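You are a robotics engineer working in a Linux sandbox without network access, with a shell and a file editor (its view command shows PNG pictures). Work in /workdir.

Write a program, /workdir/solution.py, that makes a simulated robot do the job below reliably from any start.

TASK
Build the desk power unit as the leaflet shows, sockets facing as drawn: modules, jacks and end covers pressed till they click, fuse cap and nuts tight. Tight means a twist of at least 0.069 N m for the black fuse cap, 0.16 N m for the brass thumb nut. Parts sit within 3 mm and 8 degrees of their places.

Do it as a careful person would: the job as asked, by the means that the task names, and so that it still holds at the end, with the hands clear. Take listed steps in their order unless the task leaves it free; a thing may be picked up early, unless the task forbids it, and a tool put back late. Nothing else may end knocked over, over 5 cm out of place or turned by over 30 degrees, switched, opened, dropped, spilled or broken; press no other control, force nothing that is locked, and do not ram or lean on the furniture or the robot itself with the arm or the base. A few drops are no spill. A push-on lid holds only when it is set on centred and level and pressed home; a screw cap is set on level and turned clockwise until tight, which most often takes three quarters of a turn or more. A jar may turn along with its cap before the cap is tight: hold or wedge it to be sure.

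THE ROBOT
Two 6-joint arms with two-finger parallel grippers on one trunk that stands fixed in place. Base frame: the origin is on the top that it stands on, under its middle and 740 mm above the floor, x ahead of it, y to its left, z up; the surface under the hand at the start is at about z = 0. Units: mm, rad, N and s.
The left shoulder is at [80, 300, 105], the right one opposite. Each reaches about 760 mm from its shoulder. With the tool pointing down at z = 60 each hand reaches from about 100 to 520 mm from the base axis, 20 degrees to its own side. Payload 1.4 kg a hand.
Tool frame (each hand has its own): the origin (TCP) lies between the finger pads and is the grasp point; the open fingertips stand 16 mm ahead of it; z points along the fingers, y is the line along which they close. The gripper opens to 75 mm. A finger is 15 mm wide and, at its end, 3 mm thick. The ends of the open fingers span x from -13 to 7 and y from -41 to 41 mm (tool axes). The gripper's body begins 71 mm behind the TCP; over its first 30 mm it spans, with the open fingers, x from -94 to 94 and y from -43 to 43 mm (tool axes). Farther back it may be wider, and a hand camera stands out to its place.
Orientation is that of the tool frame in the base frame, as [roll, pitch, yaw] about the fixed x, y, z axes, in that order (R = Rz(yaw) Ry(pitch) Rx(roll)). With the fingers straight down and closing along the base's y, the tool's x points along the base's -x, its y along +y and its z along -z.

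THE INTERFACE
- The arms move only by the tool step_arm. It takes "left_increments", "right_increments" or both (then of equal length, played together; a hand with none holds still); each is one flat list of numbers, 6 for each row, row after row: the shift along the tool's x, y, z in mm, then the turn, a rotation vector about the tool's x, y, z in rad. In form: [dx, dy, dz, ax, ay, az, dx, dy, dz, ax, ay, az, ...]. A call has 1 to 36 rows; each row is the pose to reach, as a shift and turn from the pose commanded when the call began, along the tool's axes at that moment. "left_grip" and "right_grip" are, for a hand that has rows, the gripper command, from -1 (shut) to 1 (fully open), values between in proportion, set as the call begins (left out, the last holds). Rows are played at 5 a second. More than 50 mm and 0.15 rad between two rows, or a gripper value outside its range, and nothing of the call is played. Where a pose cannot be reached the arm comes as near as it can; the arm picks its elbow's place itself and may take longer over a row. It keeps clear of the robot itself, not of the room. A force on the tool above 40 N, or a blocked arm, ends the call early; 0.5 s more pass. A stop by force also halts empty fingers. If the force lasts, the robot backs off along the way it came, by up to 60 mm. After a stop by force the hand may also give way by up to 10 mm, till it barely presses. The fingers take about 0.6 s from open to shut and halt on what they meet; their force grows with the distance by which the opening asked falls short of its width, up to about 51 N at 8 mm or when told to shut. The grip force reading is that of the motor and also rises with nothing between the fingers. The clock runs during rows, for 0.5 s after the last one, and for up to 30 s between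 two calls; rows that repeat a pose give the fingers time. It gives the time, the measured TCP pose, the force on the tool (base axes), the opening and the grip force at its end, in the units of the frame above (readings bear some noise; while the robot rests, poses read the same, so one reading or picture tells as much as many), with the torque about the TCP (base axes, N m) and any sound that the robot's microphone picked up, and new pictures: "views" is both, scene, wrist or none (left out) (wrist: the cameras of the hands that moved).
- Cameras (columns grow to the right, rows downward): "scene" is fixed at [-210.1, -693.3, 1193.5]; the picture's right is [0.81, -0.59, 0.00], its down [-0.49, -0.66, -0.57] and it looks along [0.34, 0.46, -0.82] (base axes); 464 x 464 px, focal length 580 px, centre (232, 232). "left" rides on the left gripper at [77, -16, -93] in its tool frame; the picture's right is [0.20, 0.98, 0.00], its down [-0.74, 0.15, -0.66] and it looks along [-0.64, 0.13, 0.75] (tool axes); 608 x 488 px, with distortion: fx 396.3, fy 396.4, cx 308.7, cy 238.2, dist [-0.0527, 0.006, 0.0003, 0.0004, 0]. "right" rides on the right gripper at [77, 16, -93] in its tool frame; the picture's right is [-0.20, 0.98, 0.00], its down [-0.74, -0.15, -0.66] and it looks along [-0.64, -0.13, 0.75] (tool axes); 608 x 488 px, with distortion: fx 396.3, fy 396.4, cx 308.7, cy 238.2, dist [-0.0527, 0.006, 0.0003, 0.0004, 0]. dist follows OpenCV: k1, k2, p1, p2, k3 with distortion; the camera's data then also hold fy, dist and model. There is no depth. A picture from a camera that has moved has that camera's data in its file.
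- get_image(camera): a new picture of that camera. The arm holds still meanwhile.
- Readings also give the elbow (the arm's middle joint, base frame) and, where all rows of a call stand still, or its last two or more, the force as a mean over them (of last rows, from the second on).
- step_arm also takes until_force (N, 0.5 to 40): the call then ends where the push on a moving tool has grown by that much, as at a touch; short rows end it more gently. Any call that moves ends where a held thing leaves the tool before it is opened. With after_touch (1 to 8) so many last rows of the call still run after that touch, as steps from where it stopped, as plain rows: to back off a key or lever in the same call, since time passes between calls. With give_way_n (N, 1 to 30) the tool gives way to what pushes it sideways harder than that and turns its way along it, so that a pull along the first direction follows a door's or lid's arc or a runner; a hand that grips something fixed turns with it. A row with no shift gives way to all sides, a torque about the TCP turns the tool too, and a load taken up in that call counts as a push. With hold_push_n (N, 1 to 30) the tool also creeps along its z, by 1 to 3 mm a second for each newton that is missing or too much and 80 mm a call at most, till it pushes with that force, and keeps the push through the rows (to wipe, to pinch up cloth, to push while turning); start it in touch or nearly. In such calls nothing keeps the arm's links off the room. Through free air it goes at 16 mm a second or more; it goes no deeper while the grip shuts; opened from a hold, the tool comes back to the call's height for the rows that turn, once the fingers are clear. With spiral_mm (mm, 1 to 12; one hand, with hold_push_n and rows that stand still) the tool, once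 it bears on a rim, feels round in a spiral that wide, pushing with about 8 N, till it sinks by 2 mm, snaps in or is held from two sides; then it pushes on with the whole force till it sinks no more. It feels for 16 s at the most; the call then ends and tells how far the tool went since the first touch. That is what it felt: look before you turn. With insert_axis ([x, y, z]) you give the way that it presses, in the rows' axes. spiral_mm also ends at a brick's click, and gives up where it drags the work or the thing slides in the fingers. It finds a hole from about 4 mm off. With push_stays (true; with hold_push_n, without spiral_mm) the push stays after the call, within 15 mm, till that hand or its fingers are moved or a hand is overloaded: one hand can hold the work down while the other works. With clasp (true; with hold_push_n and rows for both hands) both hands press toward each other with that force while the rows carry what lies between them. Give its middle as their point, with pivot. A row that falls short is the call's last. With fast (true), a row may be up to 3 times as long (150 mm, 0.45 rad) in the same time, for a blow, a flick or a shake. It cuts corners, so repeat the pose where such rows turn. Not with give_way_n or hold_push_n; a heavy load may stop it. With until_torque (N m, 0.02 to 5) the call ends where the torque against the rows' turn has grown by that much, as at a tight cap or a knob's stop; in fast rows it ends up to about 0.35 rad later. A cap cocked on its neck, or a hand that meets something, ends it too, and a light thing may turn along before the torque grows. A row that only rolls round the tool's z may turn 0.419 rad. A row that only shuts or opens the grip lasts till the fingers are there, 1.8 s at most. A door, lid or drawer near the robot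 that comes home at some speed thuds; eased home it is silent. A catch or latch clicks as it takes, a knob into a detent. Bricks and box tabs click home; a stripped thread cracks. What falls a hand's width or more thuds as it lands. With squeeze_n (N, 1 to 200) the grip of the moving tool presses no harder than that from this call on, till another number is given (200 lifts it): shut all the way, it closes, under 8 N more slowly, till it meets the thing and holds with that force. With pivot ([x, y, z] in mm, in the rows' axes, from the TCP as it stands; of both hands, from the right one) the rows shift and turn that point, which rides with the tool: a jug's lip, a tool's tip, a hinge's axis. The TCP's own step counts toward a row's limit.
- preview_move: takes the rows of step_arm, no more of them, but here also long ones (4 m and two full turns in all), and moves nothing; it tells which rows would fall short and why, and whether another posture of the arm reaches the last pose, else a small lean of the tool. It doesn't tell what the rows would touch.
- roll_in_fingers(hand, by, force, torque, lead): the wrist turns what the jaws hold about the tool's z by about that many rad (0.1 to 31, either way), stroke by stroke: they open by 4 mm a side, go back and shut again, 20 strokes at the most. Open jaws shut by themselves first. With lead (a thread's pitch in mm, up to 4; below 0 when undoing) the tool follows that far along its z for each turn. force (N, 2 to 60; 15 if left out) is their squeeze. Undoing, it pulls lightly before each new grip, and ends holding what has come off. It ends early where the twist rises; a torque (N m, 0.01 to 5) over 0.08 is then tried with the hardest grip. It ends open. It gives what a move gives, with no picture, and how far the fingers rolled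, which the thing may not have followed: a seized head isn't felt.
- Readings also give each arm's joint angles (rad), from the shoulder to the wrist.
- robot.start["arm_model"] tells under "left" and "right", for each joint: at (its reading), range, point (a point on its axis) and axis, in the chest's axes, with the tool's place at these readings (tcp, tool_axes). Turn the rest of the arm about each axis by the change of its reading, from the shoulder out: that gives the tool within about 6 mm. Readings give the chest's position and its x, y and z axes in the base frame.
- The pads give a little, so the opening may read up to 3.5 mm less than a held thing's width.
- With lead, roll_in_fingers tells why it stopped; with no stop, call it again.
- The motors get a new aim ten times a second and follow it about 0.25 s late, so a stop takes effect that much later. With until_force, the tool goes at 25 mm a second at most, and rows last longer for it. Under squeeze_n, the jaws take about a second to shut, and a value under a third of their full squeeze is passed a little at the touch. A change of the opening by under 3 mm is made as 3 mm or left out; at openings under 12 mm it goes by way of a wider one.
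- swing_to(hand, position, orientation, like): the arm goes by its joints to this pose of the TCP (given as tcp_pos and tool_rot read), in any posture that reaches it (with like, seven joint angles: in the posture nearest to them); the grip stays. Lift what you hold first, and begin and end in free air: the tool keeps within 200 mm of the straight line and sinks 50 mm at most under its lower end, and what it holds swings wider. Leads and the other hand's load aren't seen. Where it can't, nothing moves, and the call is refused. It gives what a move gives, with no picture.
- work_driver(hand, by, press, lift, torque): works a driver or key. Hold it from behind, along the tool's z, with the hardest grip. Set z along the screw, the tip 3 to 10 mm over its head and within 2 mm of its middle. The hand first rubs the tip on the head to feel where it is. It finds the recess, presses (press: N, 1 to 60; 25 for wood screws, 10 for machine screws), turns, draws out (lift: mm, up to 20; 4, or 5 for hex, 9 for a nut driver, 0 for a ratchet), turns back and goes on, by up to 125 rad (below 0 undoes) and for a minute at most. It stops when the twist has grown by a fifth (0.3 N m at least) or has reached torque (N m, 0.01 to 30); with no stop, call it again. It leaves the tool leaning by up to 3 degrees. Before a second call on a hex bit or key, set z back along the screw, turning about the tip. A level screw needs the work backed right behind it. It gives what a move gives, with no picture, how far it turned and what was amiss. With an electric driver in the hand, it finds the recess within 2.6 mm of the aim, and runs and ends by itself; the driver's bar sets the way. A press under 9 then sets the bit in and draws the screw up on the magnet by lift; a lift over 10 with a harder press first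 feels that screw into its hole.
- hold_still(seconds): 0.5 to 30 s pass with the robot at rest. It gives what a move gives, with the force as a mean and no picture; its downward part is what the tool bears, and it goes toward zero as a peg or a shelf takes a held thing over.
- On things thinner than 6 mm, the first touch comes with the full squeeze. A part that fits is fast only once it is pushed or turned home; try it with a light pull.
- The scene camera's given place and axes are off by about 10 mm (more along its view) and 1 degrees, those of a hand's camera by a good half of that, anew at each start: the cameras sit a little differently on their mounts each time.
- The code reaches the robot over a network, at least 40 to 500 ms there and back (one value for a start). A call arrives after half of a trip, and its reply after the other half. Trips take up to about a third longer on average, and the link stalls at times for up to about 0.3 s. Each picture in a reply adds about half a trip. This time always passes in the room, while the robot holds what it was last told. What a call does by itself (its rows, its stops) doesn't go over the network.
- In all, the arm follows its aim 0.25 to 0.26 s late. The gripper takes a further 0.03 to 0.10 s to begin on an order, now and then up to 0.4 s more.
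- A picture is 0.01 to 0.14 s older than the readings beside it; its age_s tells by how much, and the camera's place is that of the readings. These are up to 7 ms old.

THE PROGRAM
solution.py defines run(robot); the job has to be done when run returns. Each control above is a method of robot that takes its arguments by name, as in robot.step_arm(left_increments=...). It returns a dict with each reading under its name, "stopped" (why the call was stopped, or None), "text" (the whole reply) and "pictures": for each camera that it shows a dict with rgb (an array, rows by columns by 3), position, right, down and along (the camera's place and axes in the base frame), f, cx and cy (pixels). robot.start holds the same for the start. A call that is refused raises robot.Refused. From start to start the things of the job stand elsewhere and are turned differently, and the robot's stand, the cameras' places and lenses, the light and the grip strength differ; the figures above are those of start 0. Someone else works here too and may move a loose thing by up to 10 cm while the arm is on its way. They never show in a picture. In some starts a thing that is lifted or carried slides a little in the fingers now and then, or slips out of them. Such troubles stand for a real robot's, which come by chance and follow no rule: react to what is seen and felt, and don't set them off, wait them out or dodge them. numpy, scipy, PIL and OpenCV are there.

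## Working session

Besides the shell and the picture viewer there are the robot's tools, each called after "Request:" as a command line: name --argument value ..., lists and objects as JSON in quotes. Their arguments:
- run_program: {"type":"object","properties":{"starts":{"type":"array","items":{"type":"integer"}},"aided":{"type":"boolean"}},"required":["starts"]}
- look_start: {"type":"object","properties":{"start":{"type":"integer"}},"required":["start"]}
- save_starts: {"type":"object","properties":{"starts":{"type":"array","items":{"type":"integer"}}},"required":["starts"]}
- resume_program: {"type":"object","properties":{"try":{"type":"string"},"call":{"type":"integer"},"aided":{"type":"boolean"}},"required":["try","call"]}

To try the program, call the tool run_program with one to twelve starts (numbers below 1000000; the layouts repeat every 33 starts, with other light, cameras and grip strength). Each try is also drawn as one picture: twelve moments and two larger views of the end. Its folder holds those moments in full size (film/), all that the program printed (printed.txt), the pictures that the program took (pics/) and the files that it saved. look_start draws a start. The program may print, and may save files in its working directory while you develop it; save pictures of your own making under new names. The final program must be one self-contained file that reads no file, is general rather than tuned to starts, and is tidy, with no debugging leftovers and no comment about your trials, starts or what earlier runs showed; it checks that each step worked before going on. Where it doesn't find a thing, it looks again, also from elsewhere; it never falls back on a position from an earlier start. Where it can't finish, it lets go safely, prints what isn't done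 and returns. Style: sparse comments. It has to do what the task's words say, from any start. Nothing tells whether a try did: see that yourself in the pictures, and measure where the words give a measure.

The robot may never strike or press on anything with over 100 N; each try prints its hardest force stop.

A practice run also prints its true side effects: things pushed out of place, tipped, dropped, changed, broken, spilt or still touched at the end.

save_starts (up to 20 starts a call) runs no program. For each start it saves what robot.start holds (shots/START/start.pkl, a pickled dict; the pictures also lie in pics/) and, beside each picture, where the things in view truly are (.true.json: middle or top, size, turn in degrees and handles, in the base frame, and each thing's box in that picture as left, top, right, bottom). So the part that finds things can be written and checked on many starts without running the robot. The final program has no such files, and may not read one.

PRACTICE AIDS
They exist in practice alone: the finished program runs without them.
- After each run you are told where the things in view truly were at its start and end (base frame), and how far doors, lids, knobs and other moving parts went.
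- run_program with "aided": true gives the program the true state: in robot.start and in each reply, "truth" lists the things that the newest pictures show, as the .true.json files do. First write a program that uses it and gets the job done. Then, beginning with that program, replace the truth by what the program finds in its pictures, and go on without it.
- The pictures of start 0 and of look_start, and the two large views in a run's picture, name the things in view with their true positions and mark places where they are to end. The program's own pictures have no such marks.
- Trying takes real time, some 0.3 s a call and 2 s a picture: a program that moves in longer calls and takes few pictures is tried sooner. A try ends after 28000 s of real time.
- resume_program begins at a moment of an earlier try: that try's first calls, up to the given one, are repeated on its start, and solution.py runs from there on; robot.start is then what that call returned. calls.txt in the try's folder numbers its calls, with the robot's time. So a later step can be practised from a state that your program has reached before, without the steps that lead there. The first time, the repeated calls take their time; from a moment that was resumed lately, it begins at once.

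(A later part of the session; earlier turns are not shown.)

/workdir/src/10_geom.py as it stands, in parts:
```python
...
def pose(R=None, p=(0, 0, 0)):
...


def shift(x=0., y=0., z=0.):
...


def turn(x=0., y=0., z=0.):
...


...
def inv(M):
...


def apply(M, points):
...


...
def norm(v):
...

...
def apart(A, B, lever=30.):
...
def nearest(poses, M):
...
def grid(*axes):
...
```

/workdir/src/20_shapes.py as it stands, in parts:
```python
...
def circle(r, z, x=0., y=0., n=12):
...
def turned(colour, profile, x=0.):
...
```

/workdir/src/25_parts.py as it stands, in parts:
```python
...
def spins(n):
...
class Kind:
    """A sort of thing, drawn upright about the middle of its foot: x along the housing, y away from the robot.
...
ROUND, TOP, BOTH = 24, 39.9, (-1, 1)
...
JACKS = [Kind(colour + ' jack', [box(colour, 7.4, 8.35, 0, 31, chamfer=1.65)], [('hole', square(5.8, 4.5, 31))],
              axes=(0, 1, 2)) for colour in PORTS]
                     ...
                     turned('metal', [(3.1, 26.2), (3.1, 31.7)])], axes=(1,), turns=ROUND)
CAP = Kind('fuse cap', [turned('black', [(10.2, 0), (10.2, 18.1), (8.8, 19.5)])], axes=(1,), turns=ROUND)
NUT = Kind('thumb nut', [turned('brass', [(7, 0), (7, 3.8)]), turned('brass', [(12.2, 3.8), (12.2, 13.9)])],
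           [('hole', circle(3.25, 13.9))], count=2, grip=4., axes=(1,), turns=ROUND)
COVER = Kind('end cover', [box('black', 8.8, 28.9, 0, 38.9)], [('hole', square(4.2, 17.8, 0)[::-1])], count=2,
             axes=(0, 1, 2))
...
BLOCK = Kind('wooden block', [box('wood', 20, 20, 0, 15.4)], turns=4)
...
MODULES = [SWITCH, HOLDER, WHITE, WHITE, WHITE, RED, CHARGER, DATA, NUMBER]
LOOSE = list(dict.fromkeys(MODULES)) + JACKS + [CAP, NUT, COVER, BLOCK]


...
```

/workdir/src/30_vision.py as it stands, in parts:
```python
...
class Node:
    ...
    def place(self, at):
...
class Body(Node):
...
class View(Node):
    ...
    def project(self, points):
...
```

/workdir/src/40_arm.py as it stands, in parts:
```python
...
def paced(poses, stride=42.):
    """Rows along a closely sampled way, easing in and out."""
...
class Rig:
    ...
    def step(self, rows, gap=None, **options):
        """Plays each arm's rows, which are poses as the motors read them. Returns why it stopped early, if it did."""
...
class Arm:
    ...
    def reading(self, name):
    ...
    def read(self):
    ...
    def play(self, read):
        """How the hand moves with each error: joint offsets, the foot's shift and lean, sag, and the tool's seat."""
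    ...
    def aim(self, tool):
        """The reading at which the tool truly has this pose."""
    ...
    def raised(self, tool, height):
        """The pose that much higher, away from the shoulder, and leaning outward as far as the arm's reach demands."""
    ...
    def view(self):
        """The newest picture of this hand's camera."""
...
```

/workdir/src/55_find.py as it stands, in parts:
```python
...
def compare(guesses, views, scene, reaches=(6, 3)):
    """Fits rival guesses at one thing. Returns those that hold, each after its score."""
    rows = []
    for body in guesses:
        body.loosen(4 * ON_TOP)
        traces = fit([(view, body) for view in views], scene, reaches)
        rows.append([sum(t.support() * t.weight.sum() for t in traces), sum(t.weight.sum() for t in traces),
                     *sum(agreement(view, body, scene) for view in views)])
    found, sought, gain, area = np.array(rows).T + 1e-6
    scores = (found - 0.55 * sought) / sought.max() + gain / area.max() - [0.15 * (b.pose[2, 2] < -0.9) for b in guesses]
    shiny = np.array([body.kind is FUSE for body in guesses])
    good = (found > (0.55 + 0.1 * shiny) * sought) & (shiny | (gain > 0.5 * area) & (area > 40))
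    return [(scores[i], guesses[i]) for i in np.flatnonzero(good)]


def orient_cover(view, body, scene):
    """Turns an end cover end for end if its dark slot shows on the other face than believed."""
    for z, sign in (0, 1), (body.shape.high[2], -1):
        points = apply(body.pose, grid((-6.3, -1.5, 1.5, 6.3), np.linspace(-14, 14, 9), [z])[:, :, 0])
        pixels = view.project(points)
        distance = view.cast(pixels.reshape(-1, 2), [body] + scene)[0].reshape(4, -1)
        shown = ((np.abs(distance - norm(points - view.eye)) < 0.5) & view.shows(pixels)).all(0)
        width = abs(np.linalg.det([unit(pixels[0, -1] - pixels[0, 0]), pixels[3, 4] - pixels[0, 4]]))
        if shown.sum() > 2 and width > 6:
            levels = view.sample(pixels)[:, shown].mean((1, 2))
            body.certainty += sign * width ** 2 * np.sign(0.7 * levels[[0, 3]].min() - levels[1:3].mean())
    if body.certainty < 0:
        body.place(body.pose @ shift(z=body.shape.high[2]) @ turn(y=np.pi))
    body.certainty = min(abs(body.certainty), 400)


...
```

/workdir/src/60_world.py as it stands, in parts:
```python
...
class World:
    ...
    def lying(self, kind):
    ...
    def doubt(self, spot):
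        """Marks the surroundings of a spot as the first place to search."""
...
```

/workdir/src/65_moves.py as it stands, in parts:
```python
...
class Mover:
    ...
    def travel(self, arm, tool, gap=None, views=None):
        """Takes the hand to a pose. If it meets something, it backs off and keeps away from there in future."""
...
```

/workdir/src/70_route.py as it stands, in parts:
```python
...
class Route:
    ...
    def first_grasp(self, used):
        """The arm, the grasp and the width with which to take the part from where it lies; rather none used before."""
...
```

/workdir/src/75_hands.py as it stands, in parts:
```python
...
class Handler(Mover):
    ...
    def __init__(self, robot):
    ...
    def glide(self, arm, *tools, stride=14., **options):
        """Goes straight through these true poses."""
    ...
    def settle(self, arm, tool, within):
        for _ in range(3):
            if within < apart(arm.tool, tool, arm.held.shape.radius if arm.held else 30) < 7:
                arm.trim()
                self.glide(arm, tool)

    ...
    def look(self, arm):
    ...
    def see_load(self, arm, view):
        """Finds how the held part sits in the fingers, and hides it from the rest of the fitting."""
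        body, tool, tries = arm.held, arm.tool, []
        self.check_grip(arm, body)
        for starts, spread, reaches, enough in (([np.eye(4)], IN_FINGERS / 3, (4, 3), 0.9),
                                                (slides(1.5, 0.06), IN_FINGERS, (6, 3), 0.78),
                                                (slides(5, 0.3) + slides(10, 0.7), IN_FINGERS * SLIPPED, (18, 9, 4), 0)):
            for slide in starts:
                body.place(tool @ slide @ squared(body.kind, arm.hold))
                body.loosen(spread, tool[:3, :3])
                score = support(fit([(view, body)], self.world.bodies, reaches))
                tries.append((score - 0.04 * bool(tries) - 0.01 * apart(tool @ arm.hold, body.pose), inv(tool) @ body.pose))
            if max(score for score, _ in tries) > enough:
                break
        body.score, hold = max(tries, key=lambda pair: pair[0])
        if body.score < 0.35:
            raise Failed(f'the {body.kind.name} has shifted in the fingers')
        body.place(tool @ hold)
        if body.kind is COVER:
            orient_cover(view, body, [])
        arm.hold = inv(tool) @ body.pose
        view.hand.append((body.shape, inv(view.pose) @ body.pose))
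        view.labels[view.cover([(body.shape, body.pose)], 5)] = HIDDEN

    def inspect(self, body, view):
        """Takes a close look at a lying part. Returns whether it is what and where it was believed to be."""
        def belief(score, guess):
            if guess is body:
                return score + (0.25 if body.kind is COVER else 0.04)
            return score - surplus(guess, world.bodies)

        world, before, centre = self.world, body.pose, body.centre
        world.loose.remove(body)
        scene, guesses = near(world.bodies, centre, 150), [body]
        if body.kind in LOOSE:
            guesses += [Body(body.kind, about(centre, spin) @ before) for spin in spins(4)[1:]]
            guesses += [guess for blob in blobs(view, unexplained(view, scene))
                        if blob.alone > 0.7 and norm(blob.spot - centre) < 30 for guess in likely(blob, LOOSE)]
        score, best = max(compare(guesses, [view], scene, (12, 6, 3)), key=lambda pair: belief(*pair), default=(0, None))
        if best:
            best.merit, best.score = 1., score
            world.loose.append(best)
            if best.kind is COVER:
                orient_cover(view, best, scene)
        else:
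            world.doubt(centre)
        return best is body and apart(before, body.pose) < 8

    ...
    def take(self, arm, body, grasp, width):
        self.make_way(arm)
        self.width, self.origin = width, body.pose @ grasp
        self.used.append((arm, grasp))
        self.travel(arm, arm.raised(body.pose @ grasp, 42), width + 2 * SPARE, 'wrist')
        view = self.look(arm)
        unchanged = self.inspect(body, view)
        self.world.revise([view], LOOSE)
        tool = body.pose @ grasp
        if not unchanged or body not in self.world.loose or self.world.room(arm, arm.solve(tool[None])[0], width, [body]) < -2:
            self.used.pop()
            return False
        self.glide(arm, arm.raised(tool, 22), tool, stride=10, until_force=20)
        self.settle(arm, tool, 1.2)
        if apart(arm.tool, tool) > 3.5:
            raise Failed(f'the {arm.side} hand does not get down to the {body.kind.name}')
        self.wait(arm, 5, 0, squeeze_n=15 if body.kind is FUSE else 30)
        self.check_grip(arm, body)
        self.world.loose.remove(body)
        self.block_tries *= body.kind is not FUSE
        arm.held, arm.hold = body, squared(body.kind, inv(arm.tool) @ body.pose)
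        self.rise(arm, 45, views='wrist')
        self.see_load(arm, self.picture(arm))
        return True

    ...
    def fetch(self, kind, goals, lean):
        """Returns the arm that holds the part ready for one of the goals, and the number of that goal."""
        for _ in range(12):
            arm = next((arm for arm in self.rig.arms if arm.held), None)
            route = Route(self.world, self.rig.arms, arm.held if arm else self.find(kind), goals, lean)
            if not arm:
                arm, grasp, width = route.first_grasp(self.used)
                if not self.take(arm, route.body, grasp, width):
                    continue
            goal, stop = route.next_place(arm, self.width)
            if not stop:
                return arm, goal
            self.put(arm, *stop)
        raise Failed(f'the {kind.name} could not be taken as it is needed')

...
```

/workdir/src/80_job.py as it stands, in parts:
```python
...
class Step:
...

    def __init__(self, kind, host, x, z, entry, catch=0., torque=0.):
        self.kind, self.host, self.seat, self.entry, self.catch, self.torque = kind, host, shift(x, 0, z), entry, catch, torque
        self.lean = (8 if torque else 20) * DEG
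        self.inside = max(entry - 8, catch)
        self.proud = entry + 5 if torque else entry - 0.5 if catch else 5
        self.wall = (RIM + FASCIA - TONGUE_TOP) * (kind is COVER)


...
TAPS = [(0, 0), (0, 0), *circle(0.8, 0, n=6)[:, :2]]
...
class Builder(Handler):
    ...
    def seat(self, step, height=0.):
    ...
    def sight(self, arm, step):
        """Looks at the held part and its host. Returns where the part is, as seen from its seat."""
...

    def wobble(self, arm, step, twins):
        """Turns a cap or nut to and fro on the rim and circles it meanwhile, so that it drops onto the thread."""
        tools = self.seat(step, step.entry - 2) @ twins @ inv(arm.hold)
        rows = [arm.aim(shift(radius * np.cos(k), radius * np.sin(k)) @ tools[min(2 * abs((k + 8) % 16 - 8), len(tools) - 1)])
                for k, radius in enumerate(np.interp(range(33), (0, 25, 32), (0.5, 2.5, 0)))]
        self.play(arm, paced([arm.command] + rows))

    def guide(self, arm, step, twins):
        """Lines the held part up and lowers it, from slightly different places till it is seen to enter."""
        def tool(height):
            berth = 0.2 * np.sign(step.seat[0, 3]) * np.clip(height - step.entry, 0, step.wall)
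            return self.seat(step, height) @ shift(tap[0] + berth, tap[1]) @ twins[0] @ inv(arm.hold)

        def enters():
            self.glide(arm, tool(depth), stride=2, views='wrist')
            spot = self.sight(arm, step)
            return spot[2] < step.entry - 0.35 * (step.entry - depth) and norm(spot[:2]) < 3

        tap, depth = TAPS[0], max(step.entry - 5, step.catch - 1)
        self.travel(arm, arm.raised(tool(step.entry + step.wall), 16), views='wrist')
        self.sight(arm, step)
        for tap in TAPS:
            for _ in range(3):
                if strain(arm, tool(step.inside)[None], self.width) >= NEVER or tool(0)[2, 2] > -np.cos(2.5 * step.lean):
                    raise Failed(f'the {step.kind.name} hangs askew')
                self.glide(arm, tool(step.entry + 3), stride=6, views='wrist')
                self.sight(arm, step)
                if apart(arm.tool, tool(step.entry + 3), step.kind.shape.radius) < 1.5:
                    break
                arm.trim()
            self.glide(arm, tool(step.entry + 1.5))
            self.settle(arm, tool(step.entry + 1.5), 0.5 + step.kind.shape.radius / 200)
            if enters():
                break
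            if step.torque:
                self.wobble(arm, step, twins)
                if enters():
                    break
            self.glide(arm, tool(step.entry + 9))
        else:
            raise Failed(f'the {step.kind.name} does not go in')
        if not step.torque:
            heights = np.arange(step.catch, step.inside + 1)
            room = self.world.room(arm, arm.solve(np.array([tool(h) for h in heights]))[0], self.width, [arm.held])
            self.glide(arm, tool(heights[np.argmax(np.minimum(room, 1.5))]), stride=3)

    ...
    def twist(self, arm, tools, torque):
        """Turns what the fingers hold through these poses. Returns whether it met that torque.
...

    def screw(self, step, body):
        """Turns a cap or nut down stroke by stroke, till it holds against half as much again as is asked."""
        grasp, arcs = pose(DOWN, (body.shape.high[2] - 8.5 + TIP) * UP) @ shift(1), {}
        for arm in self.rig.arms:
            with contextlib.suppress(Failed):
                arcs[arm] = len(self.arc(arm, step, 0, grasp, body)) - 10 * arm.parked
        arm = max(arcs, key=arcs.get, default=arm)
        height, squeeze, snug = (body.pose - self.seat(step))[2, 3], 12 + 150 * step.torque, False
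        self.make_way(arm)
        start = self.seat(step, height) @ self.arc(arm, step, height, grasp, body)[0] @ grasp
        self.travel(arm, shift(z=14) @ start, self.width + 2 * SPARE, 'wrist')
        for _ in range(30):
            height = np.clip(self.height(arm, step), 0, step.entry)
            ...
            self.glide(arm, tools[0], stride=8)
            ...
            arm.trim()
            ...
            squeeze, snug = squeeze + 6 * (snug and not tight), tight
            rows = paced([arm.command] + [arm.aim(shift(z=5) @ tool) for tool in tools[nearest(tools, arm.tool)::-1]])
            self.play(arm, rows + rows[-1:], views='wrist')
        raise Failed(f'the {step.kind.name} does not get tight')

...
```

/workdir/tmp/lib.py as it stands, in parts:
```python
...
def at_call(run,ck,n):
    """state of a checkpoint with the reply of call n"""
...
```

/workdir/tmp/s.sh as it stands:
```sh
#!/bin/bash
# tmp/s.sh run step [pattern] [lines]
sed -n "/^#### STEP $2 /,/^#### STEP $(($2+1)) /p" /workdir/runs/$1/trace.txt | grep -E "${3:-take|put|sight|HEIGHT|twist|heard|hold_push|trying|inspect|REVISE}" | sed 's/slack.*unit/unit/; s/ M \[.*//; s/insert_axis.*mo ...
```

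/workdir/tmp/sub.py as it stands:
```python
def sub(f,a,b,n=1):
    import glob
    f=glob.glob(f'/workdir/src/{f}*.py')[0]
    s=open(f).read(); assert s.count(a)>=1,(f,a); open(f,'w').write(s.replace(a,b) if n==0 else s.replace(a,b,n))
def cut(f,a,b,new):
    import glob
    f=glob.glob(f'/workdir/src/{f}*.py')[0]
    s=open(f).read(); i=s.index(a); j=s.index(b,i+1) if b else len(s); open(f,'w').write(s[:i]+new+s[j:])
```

View /workdir/tmp/m.png

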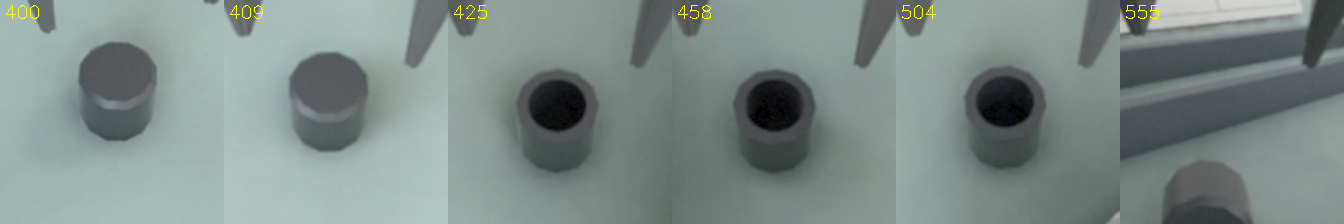

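```bash
cd /workdir && cat src/70_route.py; cat runs/025*/trace.txt | grep " glide " | sed 's/.*F \[//; s/\]//' | awk -F', ' '{a=$3<0?-$3:$3; h[int(a/3)*3]++}END{for(k in h)print k,h[k]}' | sort -n | tr '\n' ';'
```

```text
# ---------------------------------------------------------------- choosing grasps

NEVER, TIPPING, NOTCH = 99., 0.25, 7.5 * DEG
NUDGES = grid((0, -4, 4, -9, 9, -15, 15, -22, 22), (0, -NOTCH / 3, NOTCH / 3), (0, -0.17, 0.17)).reshape(-1, 3)
SOLE = SPHERES[np.unique(np.argmax(Rotation.random(600, 0).apply(UP) @ SPHERES[:, :3].T + SPHERES[:, 3], 1))]


class Grasps:
    """All ways to hold a kind of part: tool poses in its frame with the fingertips just far enough over it."""

    def __init__(self, kind):
        shape, rows = kind.shape, []
        wide = shape.points[np.abs(shape.points[:, 1]) > shape.high[1] - 0.01, 2]
        low, high = np.r_[shape.low[:2], max(wide.min(), kind.grip)], np.r_[shape.high[:2], wide.max()]
        for axis, sign, angle in itertools.product(kind.axes, BOTH, np.arange(48) * NOTCH):
            y = sign * np.eye(3)[axis]
            z = rot(y * angle) @ (np.eye(3)[0] if axis == 2 else -UP)
            centre = np.where(y, shape.centre, (low + high) / 2)
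            entry = np.min((high - low) / 2 / (np.abs(z) + 1e-6))
            bite = np.clip(0.75 * entry, min(8.5, entry + 2), 13)
            at = pose(np.c_[np.cross(y, z), y, z], centre + (bite - entry - TIP) * z)
            rows += [(spin @ at, (shape.high - shape.low)[axis], max(min(2 * entry - 1, 22) - bite, 0) * (not kind.round))
                     for spin in (spins(12)[:6] if kind.round else [np.eye(4)])]
        self.poses, self.widths, self.deeper = (np.array(column) for column in zip(*rows))
        numbers = np.arange(len(rows)).reshape(2 * len(kind.axes), 48, -1)
        self.notches = np.array([0] if kind is FUSE else [0, -1, 1])
        self.akin = np.array([np.roll(numbers, notch, 1).ravel() for notch in self.notches]).T


def headroom(tools, widths):
    """How far the hand is above the top."""
    heights = tools[:, 2, :3] @ SOLE[:, :3].T + np.outer(tools[:, 2, 1] * widths / 2, SOLE[:, 4]) - SOLE[:, 3]
    return heights.min(1) + tools[:, 2, 3]


def strain(arm, tools, widths, world=None, ignore=()):
    """How unwelcome each tool pose is, counted in set-downs; without a world only reach and the top count."""
    costs, widths = np.full(len(tools), NEVER, np.float32), np.broadcast_to(widths, len(tools))
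    q, margin = arm.solve(tools)
    good = np.flatnonzero((margin > 0.02) & (np.abs(tools[:, 2, 1]) < 0.17) & (tools[:, 2, 0] < 0.66))
    margin = np.minimum(margin[good], arm.solve(shift(z=12) @ tools[good])[1] + 0.02)
    above = headroom(tools[good], widths[good])
    costs[good] = np.where((margin > 0.02) & (above > 0.8), np.interp(margin, (0.02, 0.08, 0.2), (1.5, 0.25, 0))
                           + np.interp(above, (0.8, 2, 4), (1.5, 0.15, 0)) + 0.3 * (1 - tools[good, 2, 2] ** 2), NEVER)
    good = np.flatnonzero(costs < NEVER)
    if world and len(good):
        room = world.room(arm, q[good], widths[good], ignore, parked=True)
        costs[good] += np.interp(room, (0, 0.5, 2.5, 5, ROOMY), (NEVER, 4, 0.6, 0.2, 0))
    return costs


class Route:
    """The cheapest chains of grasps and set-downs that bring a part to one of its goals."""

    def __init__(self, world, arms, body, goals, lean):
        self.world, self.arms, self.body, self.goals, self.lean = world, arms, body, goals, lean
        self.grasps, kind = Grasps(body.kind), body.kind
        self.final = np.array([np.min([self.closing(arm, goal @ self.grasps.poses, self.grasps.widths) for goal in goals], 0)
                               for arm in arms])
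        places, fees = [], []
        for (spot, room), rest in itertools.product(self.spots(), kind.rests):
            upright = abs(rest[2, 2]) > 0.9
            for yaw in spins(12)[:max(12 // len(kind.twins), 1) if upright else 12]:
                places.append(shift(*spot) @ yaw @ rest)
                fees.append(1 + 6 / room + 1.5 * (kind is FUSE)
                            + (rest[2, 2] < 0.9) * (2 if kind.round else 0.2 + 0.3 * (abs(rest[2, 0]) < 0.9)))
        self.places, self.fees, self.checked = np.array(places), np.float32(fees), np.zeros(len(places), bool)
        self.costs = np.array([self.at(place @ self.grasps.poses) for place in places])

    def spots(self):
        """Free spots of the top, well spread over the arms' reach, each with the room round the part."""
        world, found = self.world, []
        others = [b for b in world.bodies if b is not self.body] + [world.stand]
        room = np.minimum(world.distance(SPOTS + 3 * UP, others, 300), at_cells(world.inside, SPOTS)) - self.body.shape.radius
        reach = np.array([norm((SPOTS - base)[:, :2]) for base in BASES.values()])
        for count, off in [(8, reach.max(0) - 380)] + [(6, np.abs(r - 310) - 70) for r in reach]:
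            worth = np.where((room > 10) & (at_cells(world.top, SPOTS) > 0) & (SPOTS[:, 0] > 110),
                             np.minimum(room, 70) - 0.5 * np.maximum(off, 0), -1e3)
            for _ in range(count):
                best = np.argmax(worth)
                found += [(SPOTS[best], room[best])] * int(worth[best] > -1e3)
                worth[norm(SPOTS - SPOTS[best]) < 65] = -1e3
        return found or [(np.zeros(3), 1e-3)]

    def closing(self, arm, tools, widths):
        lean = np.arccos(np.clip(-tools[:, 2, 2], -1, 1))
        costs = strain(arm, np.where((lean < 2.2 * self.lean)[:, None, None], tools, np.eye(4)), widths, self.world, [self.body])
        return costs + (lean / self.lean) ** 2

    def at(self, tools, world=None):
        """The strain of each arm with each grasp, given the tool poses that these come to."""
        costs = np.full((len(self.arms), len(tools)), NEVER, np.float32)
        level = (np.abs(tools[:, 2, 1]) < 0.17) & (tools[:, 2, 2] < -0.4)
        costs[:, level] = [strain(arm, tools[level], self.grasps.widths[level], world, [self.body]) for arm in self.arms]
        return costs

    def solve(self, choose):
        """Calls `choose` with the cost to go from each place and from each grasp, till its whole chain is checked.

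        A part may be set down tipped by one notch; it then rights itself.
        """
        akin, tipping = self.grasps.akin, TIPPING * np.abs(self.grasps.notches)
        while True:
            held = self.final
            for _ in range(4):
                onward = (self.costs + held).min((1, 2)) + self.fees + np.float32(0.25) * ~self.checked
                held = np.float32(np.minimum(self.final, ((self.costs + onward[:, None, None]).min(0)[:, akin] + tipping).min(2)))
            cost, choice, place, grasp = choose(onward, held)
            chain = []
            while len(chain) < 5:
                if place is not None:
                    chain.append(place)
                    grasp = np.unravel_index(np.argmin(self.costs[place] + held), held.shape)
                if self.final[grasp] <= held[grasp] + 1e-4:
                    break
                place = np.argmin((self.costs[:, grasp[0], akin[grasp[1]]] + tipping).min(1) + onward)
            if cost >= NEVER:
                raise Failed(f'no hand can bring the {self.body.kind.name} to its place')
            if self.checked[chain].all():
                return cost, choice, chain
            for place in chain:
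                if not self.checked[place]:
                    self.costs[place] = self.at(self.places[place] @ self.grasps.poses, self.world)
                    self.checked[place] = True

    def nudged(self, slide, tilt, skew):
        """The tool poses of all grasps, slid along the part, tilted and skewed, and the strain of each."""
        body, shape = self.body, self.body.shape
        tools = body.pose @ self.grasps.poses @ about((0, 0, TIP), turn(y=tilt))
        tools[:, :3, 3] += slide * np.cross(tools[:, :3, 1], UP)
        tips = (inv(body.pose) @ tools @ (-1, 0, TIP - 3, 1))[:, :3]
        off = (outside(np.abs(tips - shape.centre) - (shape.high - shape.centre)) > -3) | bool(slide and body.kind.round)
        tools = about(body.centre, turn(z=skew)) @ tools
        fee = 0.15 * abs(slide) + 6 * abs(tilt) + (2 if body.kind.round else 15) * abs(skew)
        return tools, self.at(tools, self.world) + NEVER * off + fee

    def first_grasp(self, used):
        """The arm, the grasp and the width with which to take the part from where it lies; rather none used before."""
        def choose(_, held):
            grasp = np.unravel_index(np.argmin(here + held), held.shape)
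            return (here + held)[grasp], grasp, None, grasp

        tools, ways = (np.array(column) for column in zip(*(self.nudged(*nudge) for nudge in NUDGES)))
        here = ways.min(0)
        for arm, grasp in used:
            here[self.arms.index(arm)] += np.exp(-(((self.grasps.poses - grasp)[:, :3, :3] * 2.5) ** 2).sum((1, 2)))
        self.cost, (a, g), self.chain = self.solve(choose)
        arm, width, grasp = self.arms[a], self.grasps.widths[g], inv(self.body.pose) @ tools[np.argmin(ways[:, a, g]), g]
        grasps = np.array([grasp @ shift(z=z) for z in np.arange(0, self.grasps.deeper[g] + 0.1)])
        costs = sum(strain(arm, place @ grasps, width, self.world, [self.body])
                    for place in [self.body.pose, *self.places[self.chain[:1]]])
        if not self.chain:
            costs += np.min([self.closing(arm, goal @ grasps, width) for goal in self.goals], 0)
        return arm, grasps[np.argmin(costs - 0.06 * np.arange(len(grasps)))], width

    def tipped(self, hold, notch):
        """All places, with the part tipped about the line along which the fingers close."""
        shape = self.body.shape
        poses = self.places @ about(shape.centre, turn(*hold[1, :3] * notch * NOTCH))
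        poses[:, 2, 3] = -(poses[:, 2, :3] @ shape.points.T).min(1)
        return poses

    def next_place(self, arm, width):
        """As this arm now holds the part: the number of its goal, or else where to set it down and how it will lie."""
        def choose(onward, _):
            for _ in range(300):
                best = np.unravel_index(np.argmin(there + onward), there.shape)
                if sure[best]:
                    break
                there[best] += strain(arm, tools[best][None], width, self.world, [self.body])[0] - bare[best]
                sure[best] = True
            best = np.unravel_index(np.argmin(there + onward + NEVER * ~sure), there.shape)
            return (there + onward)[best], best, best[1], None

        direct = self.closing(arm, self.goals @ inv(arm.hold), width)
        if direct.min() > 1.2:
            poses = np.array([self.tipped(arm.hold, notch) for notch in self.grasps.notches])
            tools = poses @ inv(arm.hold)
            bare = np.array([strain(arm, row, width) for row in tools])
            there, sure = bare + TIPPING * np.abs(self.grasps.notches)[:, None], np.zeros(bare.shape, bool)
            try:
                cost, best, _ = self.solve(choose)
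                if cost < direct.min() - 0.3:
                    return None, (poses[best], self.places[best[1]])
            except Failed:
                if direct.min() >= NEVER:
                    raise
        return np.argmin(direct), None


0 1794;3 104;6 24;9 20;12 11;15 15;18 10;21 8;24 14;27 8;30 1;33 1;36 2;
```

```bash
cd /workdir/tmp && python3 - <<'E'
from sub import *
sub('25',"""CAP = Kind('fuse cap', [turned('black', [(10.2, 0), (10.2, 18.1), (8.8, 19.5)])], axes=(1,), turns=ROUND)
""","""CAP = Kind('fuse cap', [turned('black', [(10.2, 0), (10.2, 18.1), (8.8, 19.5)])], [('hole', circle(7.1, 0)[::-1])],
           axes=(1,), turns=ROUND)
""")
sub('25',"LOOSE = list(dict.fromkeys(MODULES)) + JACKS + [CAP, NUT, COVER, BLOCK]\n","HOLLOW = [CAP, COVER]\nLOOSE = list(dict.fromkeys(MODULES)) + JACKS + HOLLOW + [NUT, BLOCK]\n")
cut('55',"def orient_cover","        pixels = view.project(points)",'''def orient(view, body, scene):
    """Turns a cap or cover end for end if its dark opening shows on the other face than believed."""
    hx, hy, _ = body.shape.marks[0][1].max(0)
    rim = 0.6 * hx + 0.4 * body.shape.high[0] - 0.3 * body.kind.round
    for z, sign in (0, 1), (body.shape.high[2], -1):
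        points = apply(body.pose, grid((-rim, -hx / 3, hx / 3, rim), np.linspace(-1, 1, 9) * (hy - hx + 1), [z])[:, :, 0])
''')
sub('55',"""    good = (found > (0.55 + 0.1 * shiny) * sought) & (shiny | (gain > 0.5 * area) & (area > 40))
""","""    coloured = (gain > np.where(found > 0.8 * sought, 0, 0.5) * area) & (area > 40)
    good = (found > (0.55 + 0.1 * shiny) * sought) & (shiny | coloured)
""")
for f in '60','65','75': sub(f,'orient_cover','orient',0)
sub('75',"if body.kind is COVER:","if body.kind in HOLLOW:")
sub('75',"0.25 if body.kind is COVER","0.25 if body.kind in HOLLOW")
sub('75',"if best.kind is COVER:","if best.kind in HOLLOW:")
sub('75',"            self.used.pop()\n","")
sub('75',"""            if within < apart(arm.tool, tool, arm.held.shape.radius if arm.held else 30) < 7:
""","""            miss = apart(arm.tool, tool, arm.held.shape.radius if arm.held else 30)
            if within < miss < 7 and abs(arm.reading('wrist_force')[2]) < 12:
""")
sub('75',"""                arm, grasp, width = route.first_grasp(self.used)
""","""                try:
                    arm, grasp, width = route.first_grasp(self.used)
                except Failed:
                    self.world.loose.remove(route.body)
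                    self.world.doubt(route.body.centre)
                    raise
""")
E
cd ..; tmp/s.sh 025_start108 10 "take|inspect|HEIGHT|trying|REVISE" 24 150; cat src/35_colour.py | sed -n 1,60p
```

```text
 take green jack at [ 69. -61. 7.] up 0.0 left tilt 5 w 17 cost 3.7 via [[107.0, 548.0], [120.0, 540.0]]
 276 inspect green jack True [ 0. -0.01 -0. -0.03 0. 0. ] green jack 1.11
 take green jack at [119. 540. 7.] up 0.0 left tilt -45 w 17 cost 1.8 via [[120.0, 540.0]]
 284 inspect green jack False [ 0. -0. 0.01 -0. 0. 0. ] orange jack 1.26
 285 REVISE +green jack[119. 538. 7.]
 take green jack at [119. 538. 7.] up 0.0 left tilt -45 w 17 cost 1.8 via [[120.0, 540.0]]
 286 inspect green jack False [ 0. -0. 0. -0.01 -0. 0. ] orange jack 1.26
 287 REVISE +green jack[120. 541. 7.]
 take green jack at [120. 541. 7.] up 0.0 left tilt -45 w 17 cost 1.8 via [[120.0, 540.0]]
 288 inspect green jack False [ 0. 0.01 -0.02 0.04 0. -0. ] orange jack 1.26
 289 REVISE +green jack[119. 541. 7.]
 take green jack at [119. 541. 7.] up 0.0 left tilt -45 w 17 cost 1.8 via [[120.0, 540.0]]
 290 inspect green jack False [ 0. 0. -0.01 0. 0. -0. ] orange jack 1.26
 291 REVISE +green jack[119. 537. 7.]
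 take green jack at [119. 537. 7.] up 0.0 left tilt -45 w 17 cost 1.8 via [[120.0, 540.0]]
 292 inspect green jack False [ 0. 0.02 -0. 0.02 0. -0. ] orange jack 1.26
 293 REVISE +green jack[118. 539. 7.]
 take green jack at [118. 539. 7.] up 0.0 left tilt -45 w 17 cost 1.8 via [[120.0, 540.0]]
 294 inspect green jack False [ 0. 0. 0. 0.01 0. -0. ] orange jack 1.26
 295 REVISE +green jack[119. 539. 7.]
 take green jack at [119. 539. 7.] up 0.0 left tilt -45 w 17 cost 1.8 via [[120.0, 540.0]]
 296 inspect green jack False [ 0. -0.02 0.01 -0.03 0. 0. ] orange jack 1.26
 297 REVISE +green jack[120. 538. 7.]
 take green jack at [120. 538. 7.] up 0.0 left tilt -45 w 17 cost 1.8 via [[120.0, 540.0]]
# ---------------------------------------------------------------- colours

HIDDEN, BARE, SHADE, DARK, DULL, LIGHT = range(6)
HUES = dict(red=15, orange=39, yellow=80, green=180, blue=250, purple=320)
CHROMA = np.array([[-0.5, 1, -0.5], [1, 0, -1]], np.float32)


def misfits():
    """How badly each paint goes with each label of a pixel."""
    names = ['hidden', 'top', 'shade', 'dark', 'dull', 'light', *HUES]
    cost = np.array([[float(name not in (paint, 'hidden')) for name in names] for paint in PAINTS])
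    for paints, row in (('finger black', (0, 0.35, 0.7)), ('hole', (0, 0.6, 0.9)), ('white', (0.8, 0.25, 0)),
                        ('grey', (0.3, 0, 0.3)), ('metal', (0.2, 0, 0)), ('slate', (0, 0, 0.5))):
        cost[[PAINTS.index(paint) for paint in paints.split()], DARK:LIGHT + 1] = row
    for paints, row in ('orange wood', (0, 0.4)), ('yellow brass', (0.4, 0)):
        cost[[PAINTS.index(paint) for paint in paints.split()], LIGHT + 2:LIGHT + 4] = row
    cost[[PAINTS.index(paint) for paint in 'top black hole slate grey metal'.split()], SHADE] = 0
    return cost


MISFIT = misfits()


def chroma(rgb):
    return cv2.transform(cv2.log(cv2.GaussianBlur(np.float32(rgb), (0, 0), 0.9) + 8), CHROMA)


def spread_from(values, mask, width):
    """A smooth field through the values under the mask."""
    small = cv2.resize(np.float32(np.dstack([values * mask, mask])), None, fx=1 / 8, fy=1 / 8,
                       interpolation=cv2.INTER_AREA)
    small = cv2.GaussianBlur(small, (0, 0), width / 8) + 0.01 * small.mean((0, 1))
    return cv2.resize(small[..., 0] / (small[..., 1] + 1e-9), mask.shape[::-1])


def top_tone(views):
    """The top's own greenness and warmth in one camera."""
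    samples = np.vstack([chroma(view.rgb)[:300:6, ::6].reshape(-1, 2) for view in views])
    tone = np.array([np.quantile(samples[:, 0], 0.85), np.median(samples[:, 1])])
    for _ in range(5):
        tone = np.median(samples[np.abs(samples[:, 0] - tone[0]) < 0.03], 0)
    return np.float32(tone)


def label(view, tone):
    """Sorts the pixels of a view by colour. Shadows keep the top's tone, and glare changes it only gradually."""
    green, warm = cv2.split(chroma(view.rgb) - tone)
    hidden = view.cover([(shape, view.pose @ at) for shape, at in view.hand], 4)
    hidden[:2] = hidden[-2:] = hidden[:, :2] = hidden[:, -2:] = True
    plain = (np.abs(warm) < 0.2) & (green < 0.12) & ~hidden
    bare = plain & (green > -0.04)
    value = np.float32(view.rgb[..., 1])
    level = spread_from(value, bare, 30)
    for _ in range(2):
        bare = plain & (green > np.minimum(spread_from(green, bare, 20), 0) * (value > 0.8 * level) - 0.04)
    rgb = np.float32(view.rgb) * np.exp(np.linalg.pinv(CHROMA) @ np.float32((0.09, -0.08) - tone))
    hue, saturation, peak = cv2.split(cv2.cvtColor(rgb, cv2.COLOR_RGB2HSV))
    labels = np.where(saturation * peak > 0.25 * peak + 5, LIGHT + 1 + np.digitize(hue, list(HUES.values())) % len(HUES),
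                      DARK + (value > 0.55 * level) * 1 + (value > 1.1 * level))
    labels = np.where(cv2.medianBlur(np.uint8(bare), 3), BARE + (value < 0.75 * level) + (value < 0.47 * level), labels)
```

```bash
cd /workdir/tmp && grep -c HOLLOW ../src/75_hands.py && python3 - <<'E'
from sub import *
sub('80',"def __init__(self, kind, host, x, z, entry, catch=0., torque=0.):","def __init__(self, kind, host, x, z, entry, catch=0., torque=0.):")
sub('80',"        self.inside = max(entry - 8, catch)\n","        self.inside, self.sunk = max(entry - 8, catch), entry - (1.1 if kind is NUT else 1.75)\n")
sub('80',"    def wobble(self",'''    def has_entered(self, arm, step):
        spot = self.sight(arm, step)
        return spot[2] < step.sunk and norm(spot[:2]) < 3

    def wobble(self''')
sub('80',"    def guide(self",'''    def bites(self, arm, step, twins):
        """Gives a cap or nut its first turn. Returns whether it is then seen on the thread; if not, it is turned back."""
        if not self.has_entered(arm, step):
            self.wobble(arm, step, twins)
        tools = self.seat(step, step.catch - 0.5) @ twins @ inv(arm.hold)
        with contextlib.suppress(Failed):
            self.twist(arm, tools, 0.1)
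            if self.has_entered(arm, step):
                return True
        self.turn_back(arm, tools)
        return False

    def guide(self''')
cut('80',"        def enters():","        self.travel(arm, arm.raised(tool(","        tap = TAPS[0]\n")
cut('80',"            if enters():","            self.glide(arm, tool(step.entry + 9))","""            self.glide(arm, tool(max(step.entry - 5, step.catch - 1)), stride=2, views='wrist')
            if self.bites(arm, step, twins) if step.torque else self.has_entered(arm, step):
                break
""")
sub('80',"""        if step.torque:
            self.twist(arm, self.seat(step, step.catch - 0.5) @ twins @ inv(arm.hold), 0.1)
""","")
sub('80',"    def screw(self",'''    def turn_back(self, arm, tools):
        rows = paced([arm.command] + [arm.aim(tool) for tool in tools[nearest(tools, arm.tool)::-1]])
        self.play(arm, rows + rows[-1:], views='wrist')

    def screw(self''')
sub('80',"""            rows = paced([arm.command] + [arm.aim(shift(z=5) @ tool) for tool in tools[nearest(tools, arm.tool)::-1]])
            self.play(arm, rows + rows[-1:], views='wrist')
""","""            self.turn_back(arm, shift(z=5) @ tools)
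""")
E
cd ..; cat > tmp/oc.py <<'E'
import os; os.environ['QUIET']='1'
exec(open('tmp/lib.py').read())
for n,xy in ((400,(278,-379)),(409,(140,-59)),(425,(355,169)),(458,(354,169)),(504,(352,169))):
    b=at_call('025_start104',398,n);arm=[a for a in b.rig.arms if a.side in b.rig.reply['pictures']][0]
    c=b.world.lying(CAP)[0];c.place(shift(*xy));v=b.look(arm);r=b.inspect(c,v);c=b.world.loose[-1];print(n,r,c.kind.name,c.pose[2,2],c.score,c.certainty)
for n in (284,286,288):
    b=at_call('025_start108',274,n);arm=[a for a in b.rig.arms if a.side in b.rig.reply['pictures']][0]
    c=b.world.lying(JACKS[1])[0];b.world.loose.remove(c);v=b.look(arm)
    best=[]
    for rest in c.kind.rests[1:3]:
      for yaw in spins(12):
        g=Body(c.kind,shift(119,540)@yaw@rest);best+=compare([g],[v],[],(12,6,3))
    print(n,sorted(round(s,2) for s,_ in best))
E
timeout 500 python3 tmp/oc.py
```

```text
3
400 True fuse cap 1.0 1.1830291854769968 400
409 True fuse cap 1.0 1.1978786793981984 400
425 False fuse cap -1.0 1.1243787679283772 400
458 False fuse cap -1.0 1.1724413072938324 400
504 False fuse cap -1.0 1.119497188470022 400
284 [np.float64(0.48)]
286 [np.float64(0.56)]
288 [np.float64(0.48)]
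```

```bash
cd /workdir && free -g | head -2; df -h /workdir | tail -1; du -sh runs; rm -f tmp/stop; ./mk x7 && tar czf bak/src_026.tgz src tmp/*.py && python3 -m pyflakes solution.py 2>/dev/null | head
```

```text
               total        used        free      shared  buff/cache   available
Mem:               3           0           3           0           0           3
/dev/vda        252G  6.0G   76G   8% /
4.0G	runs
```

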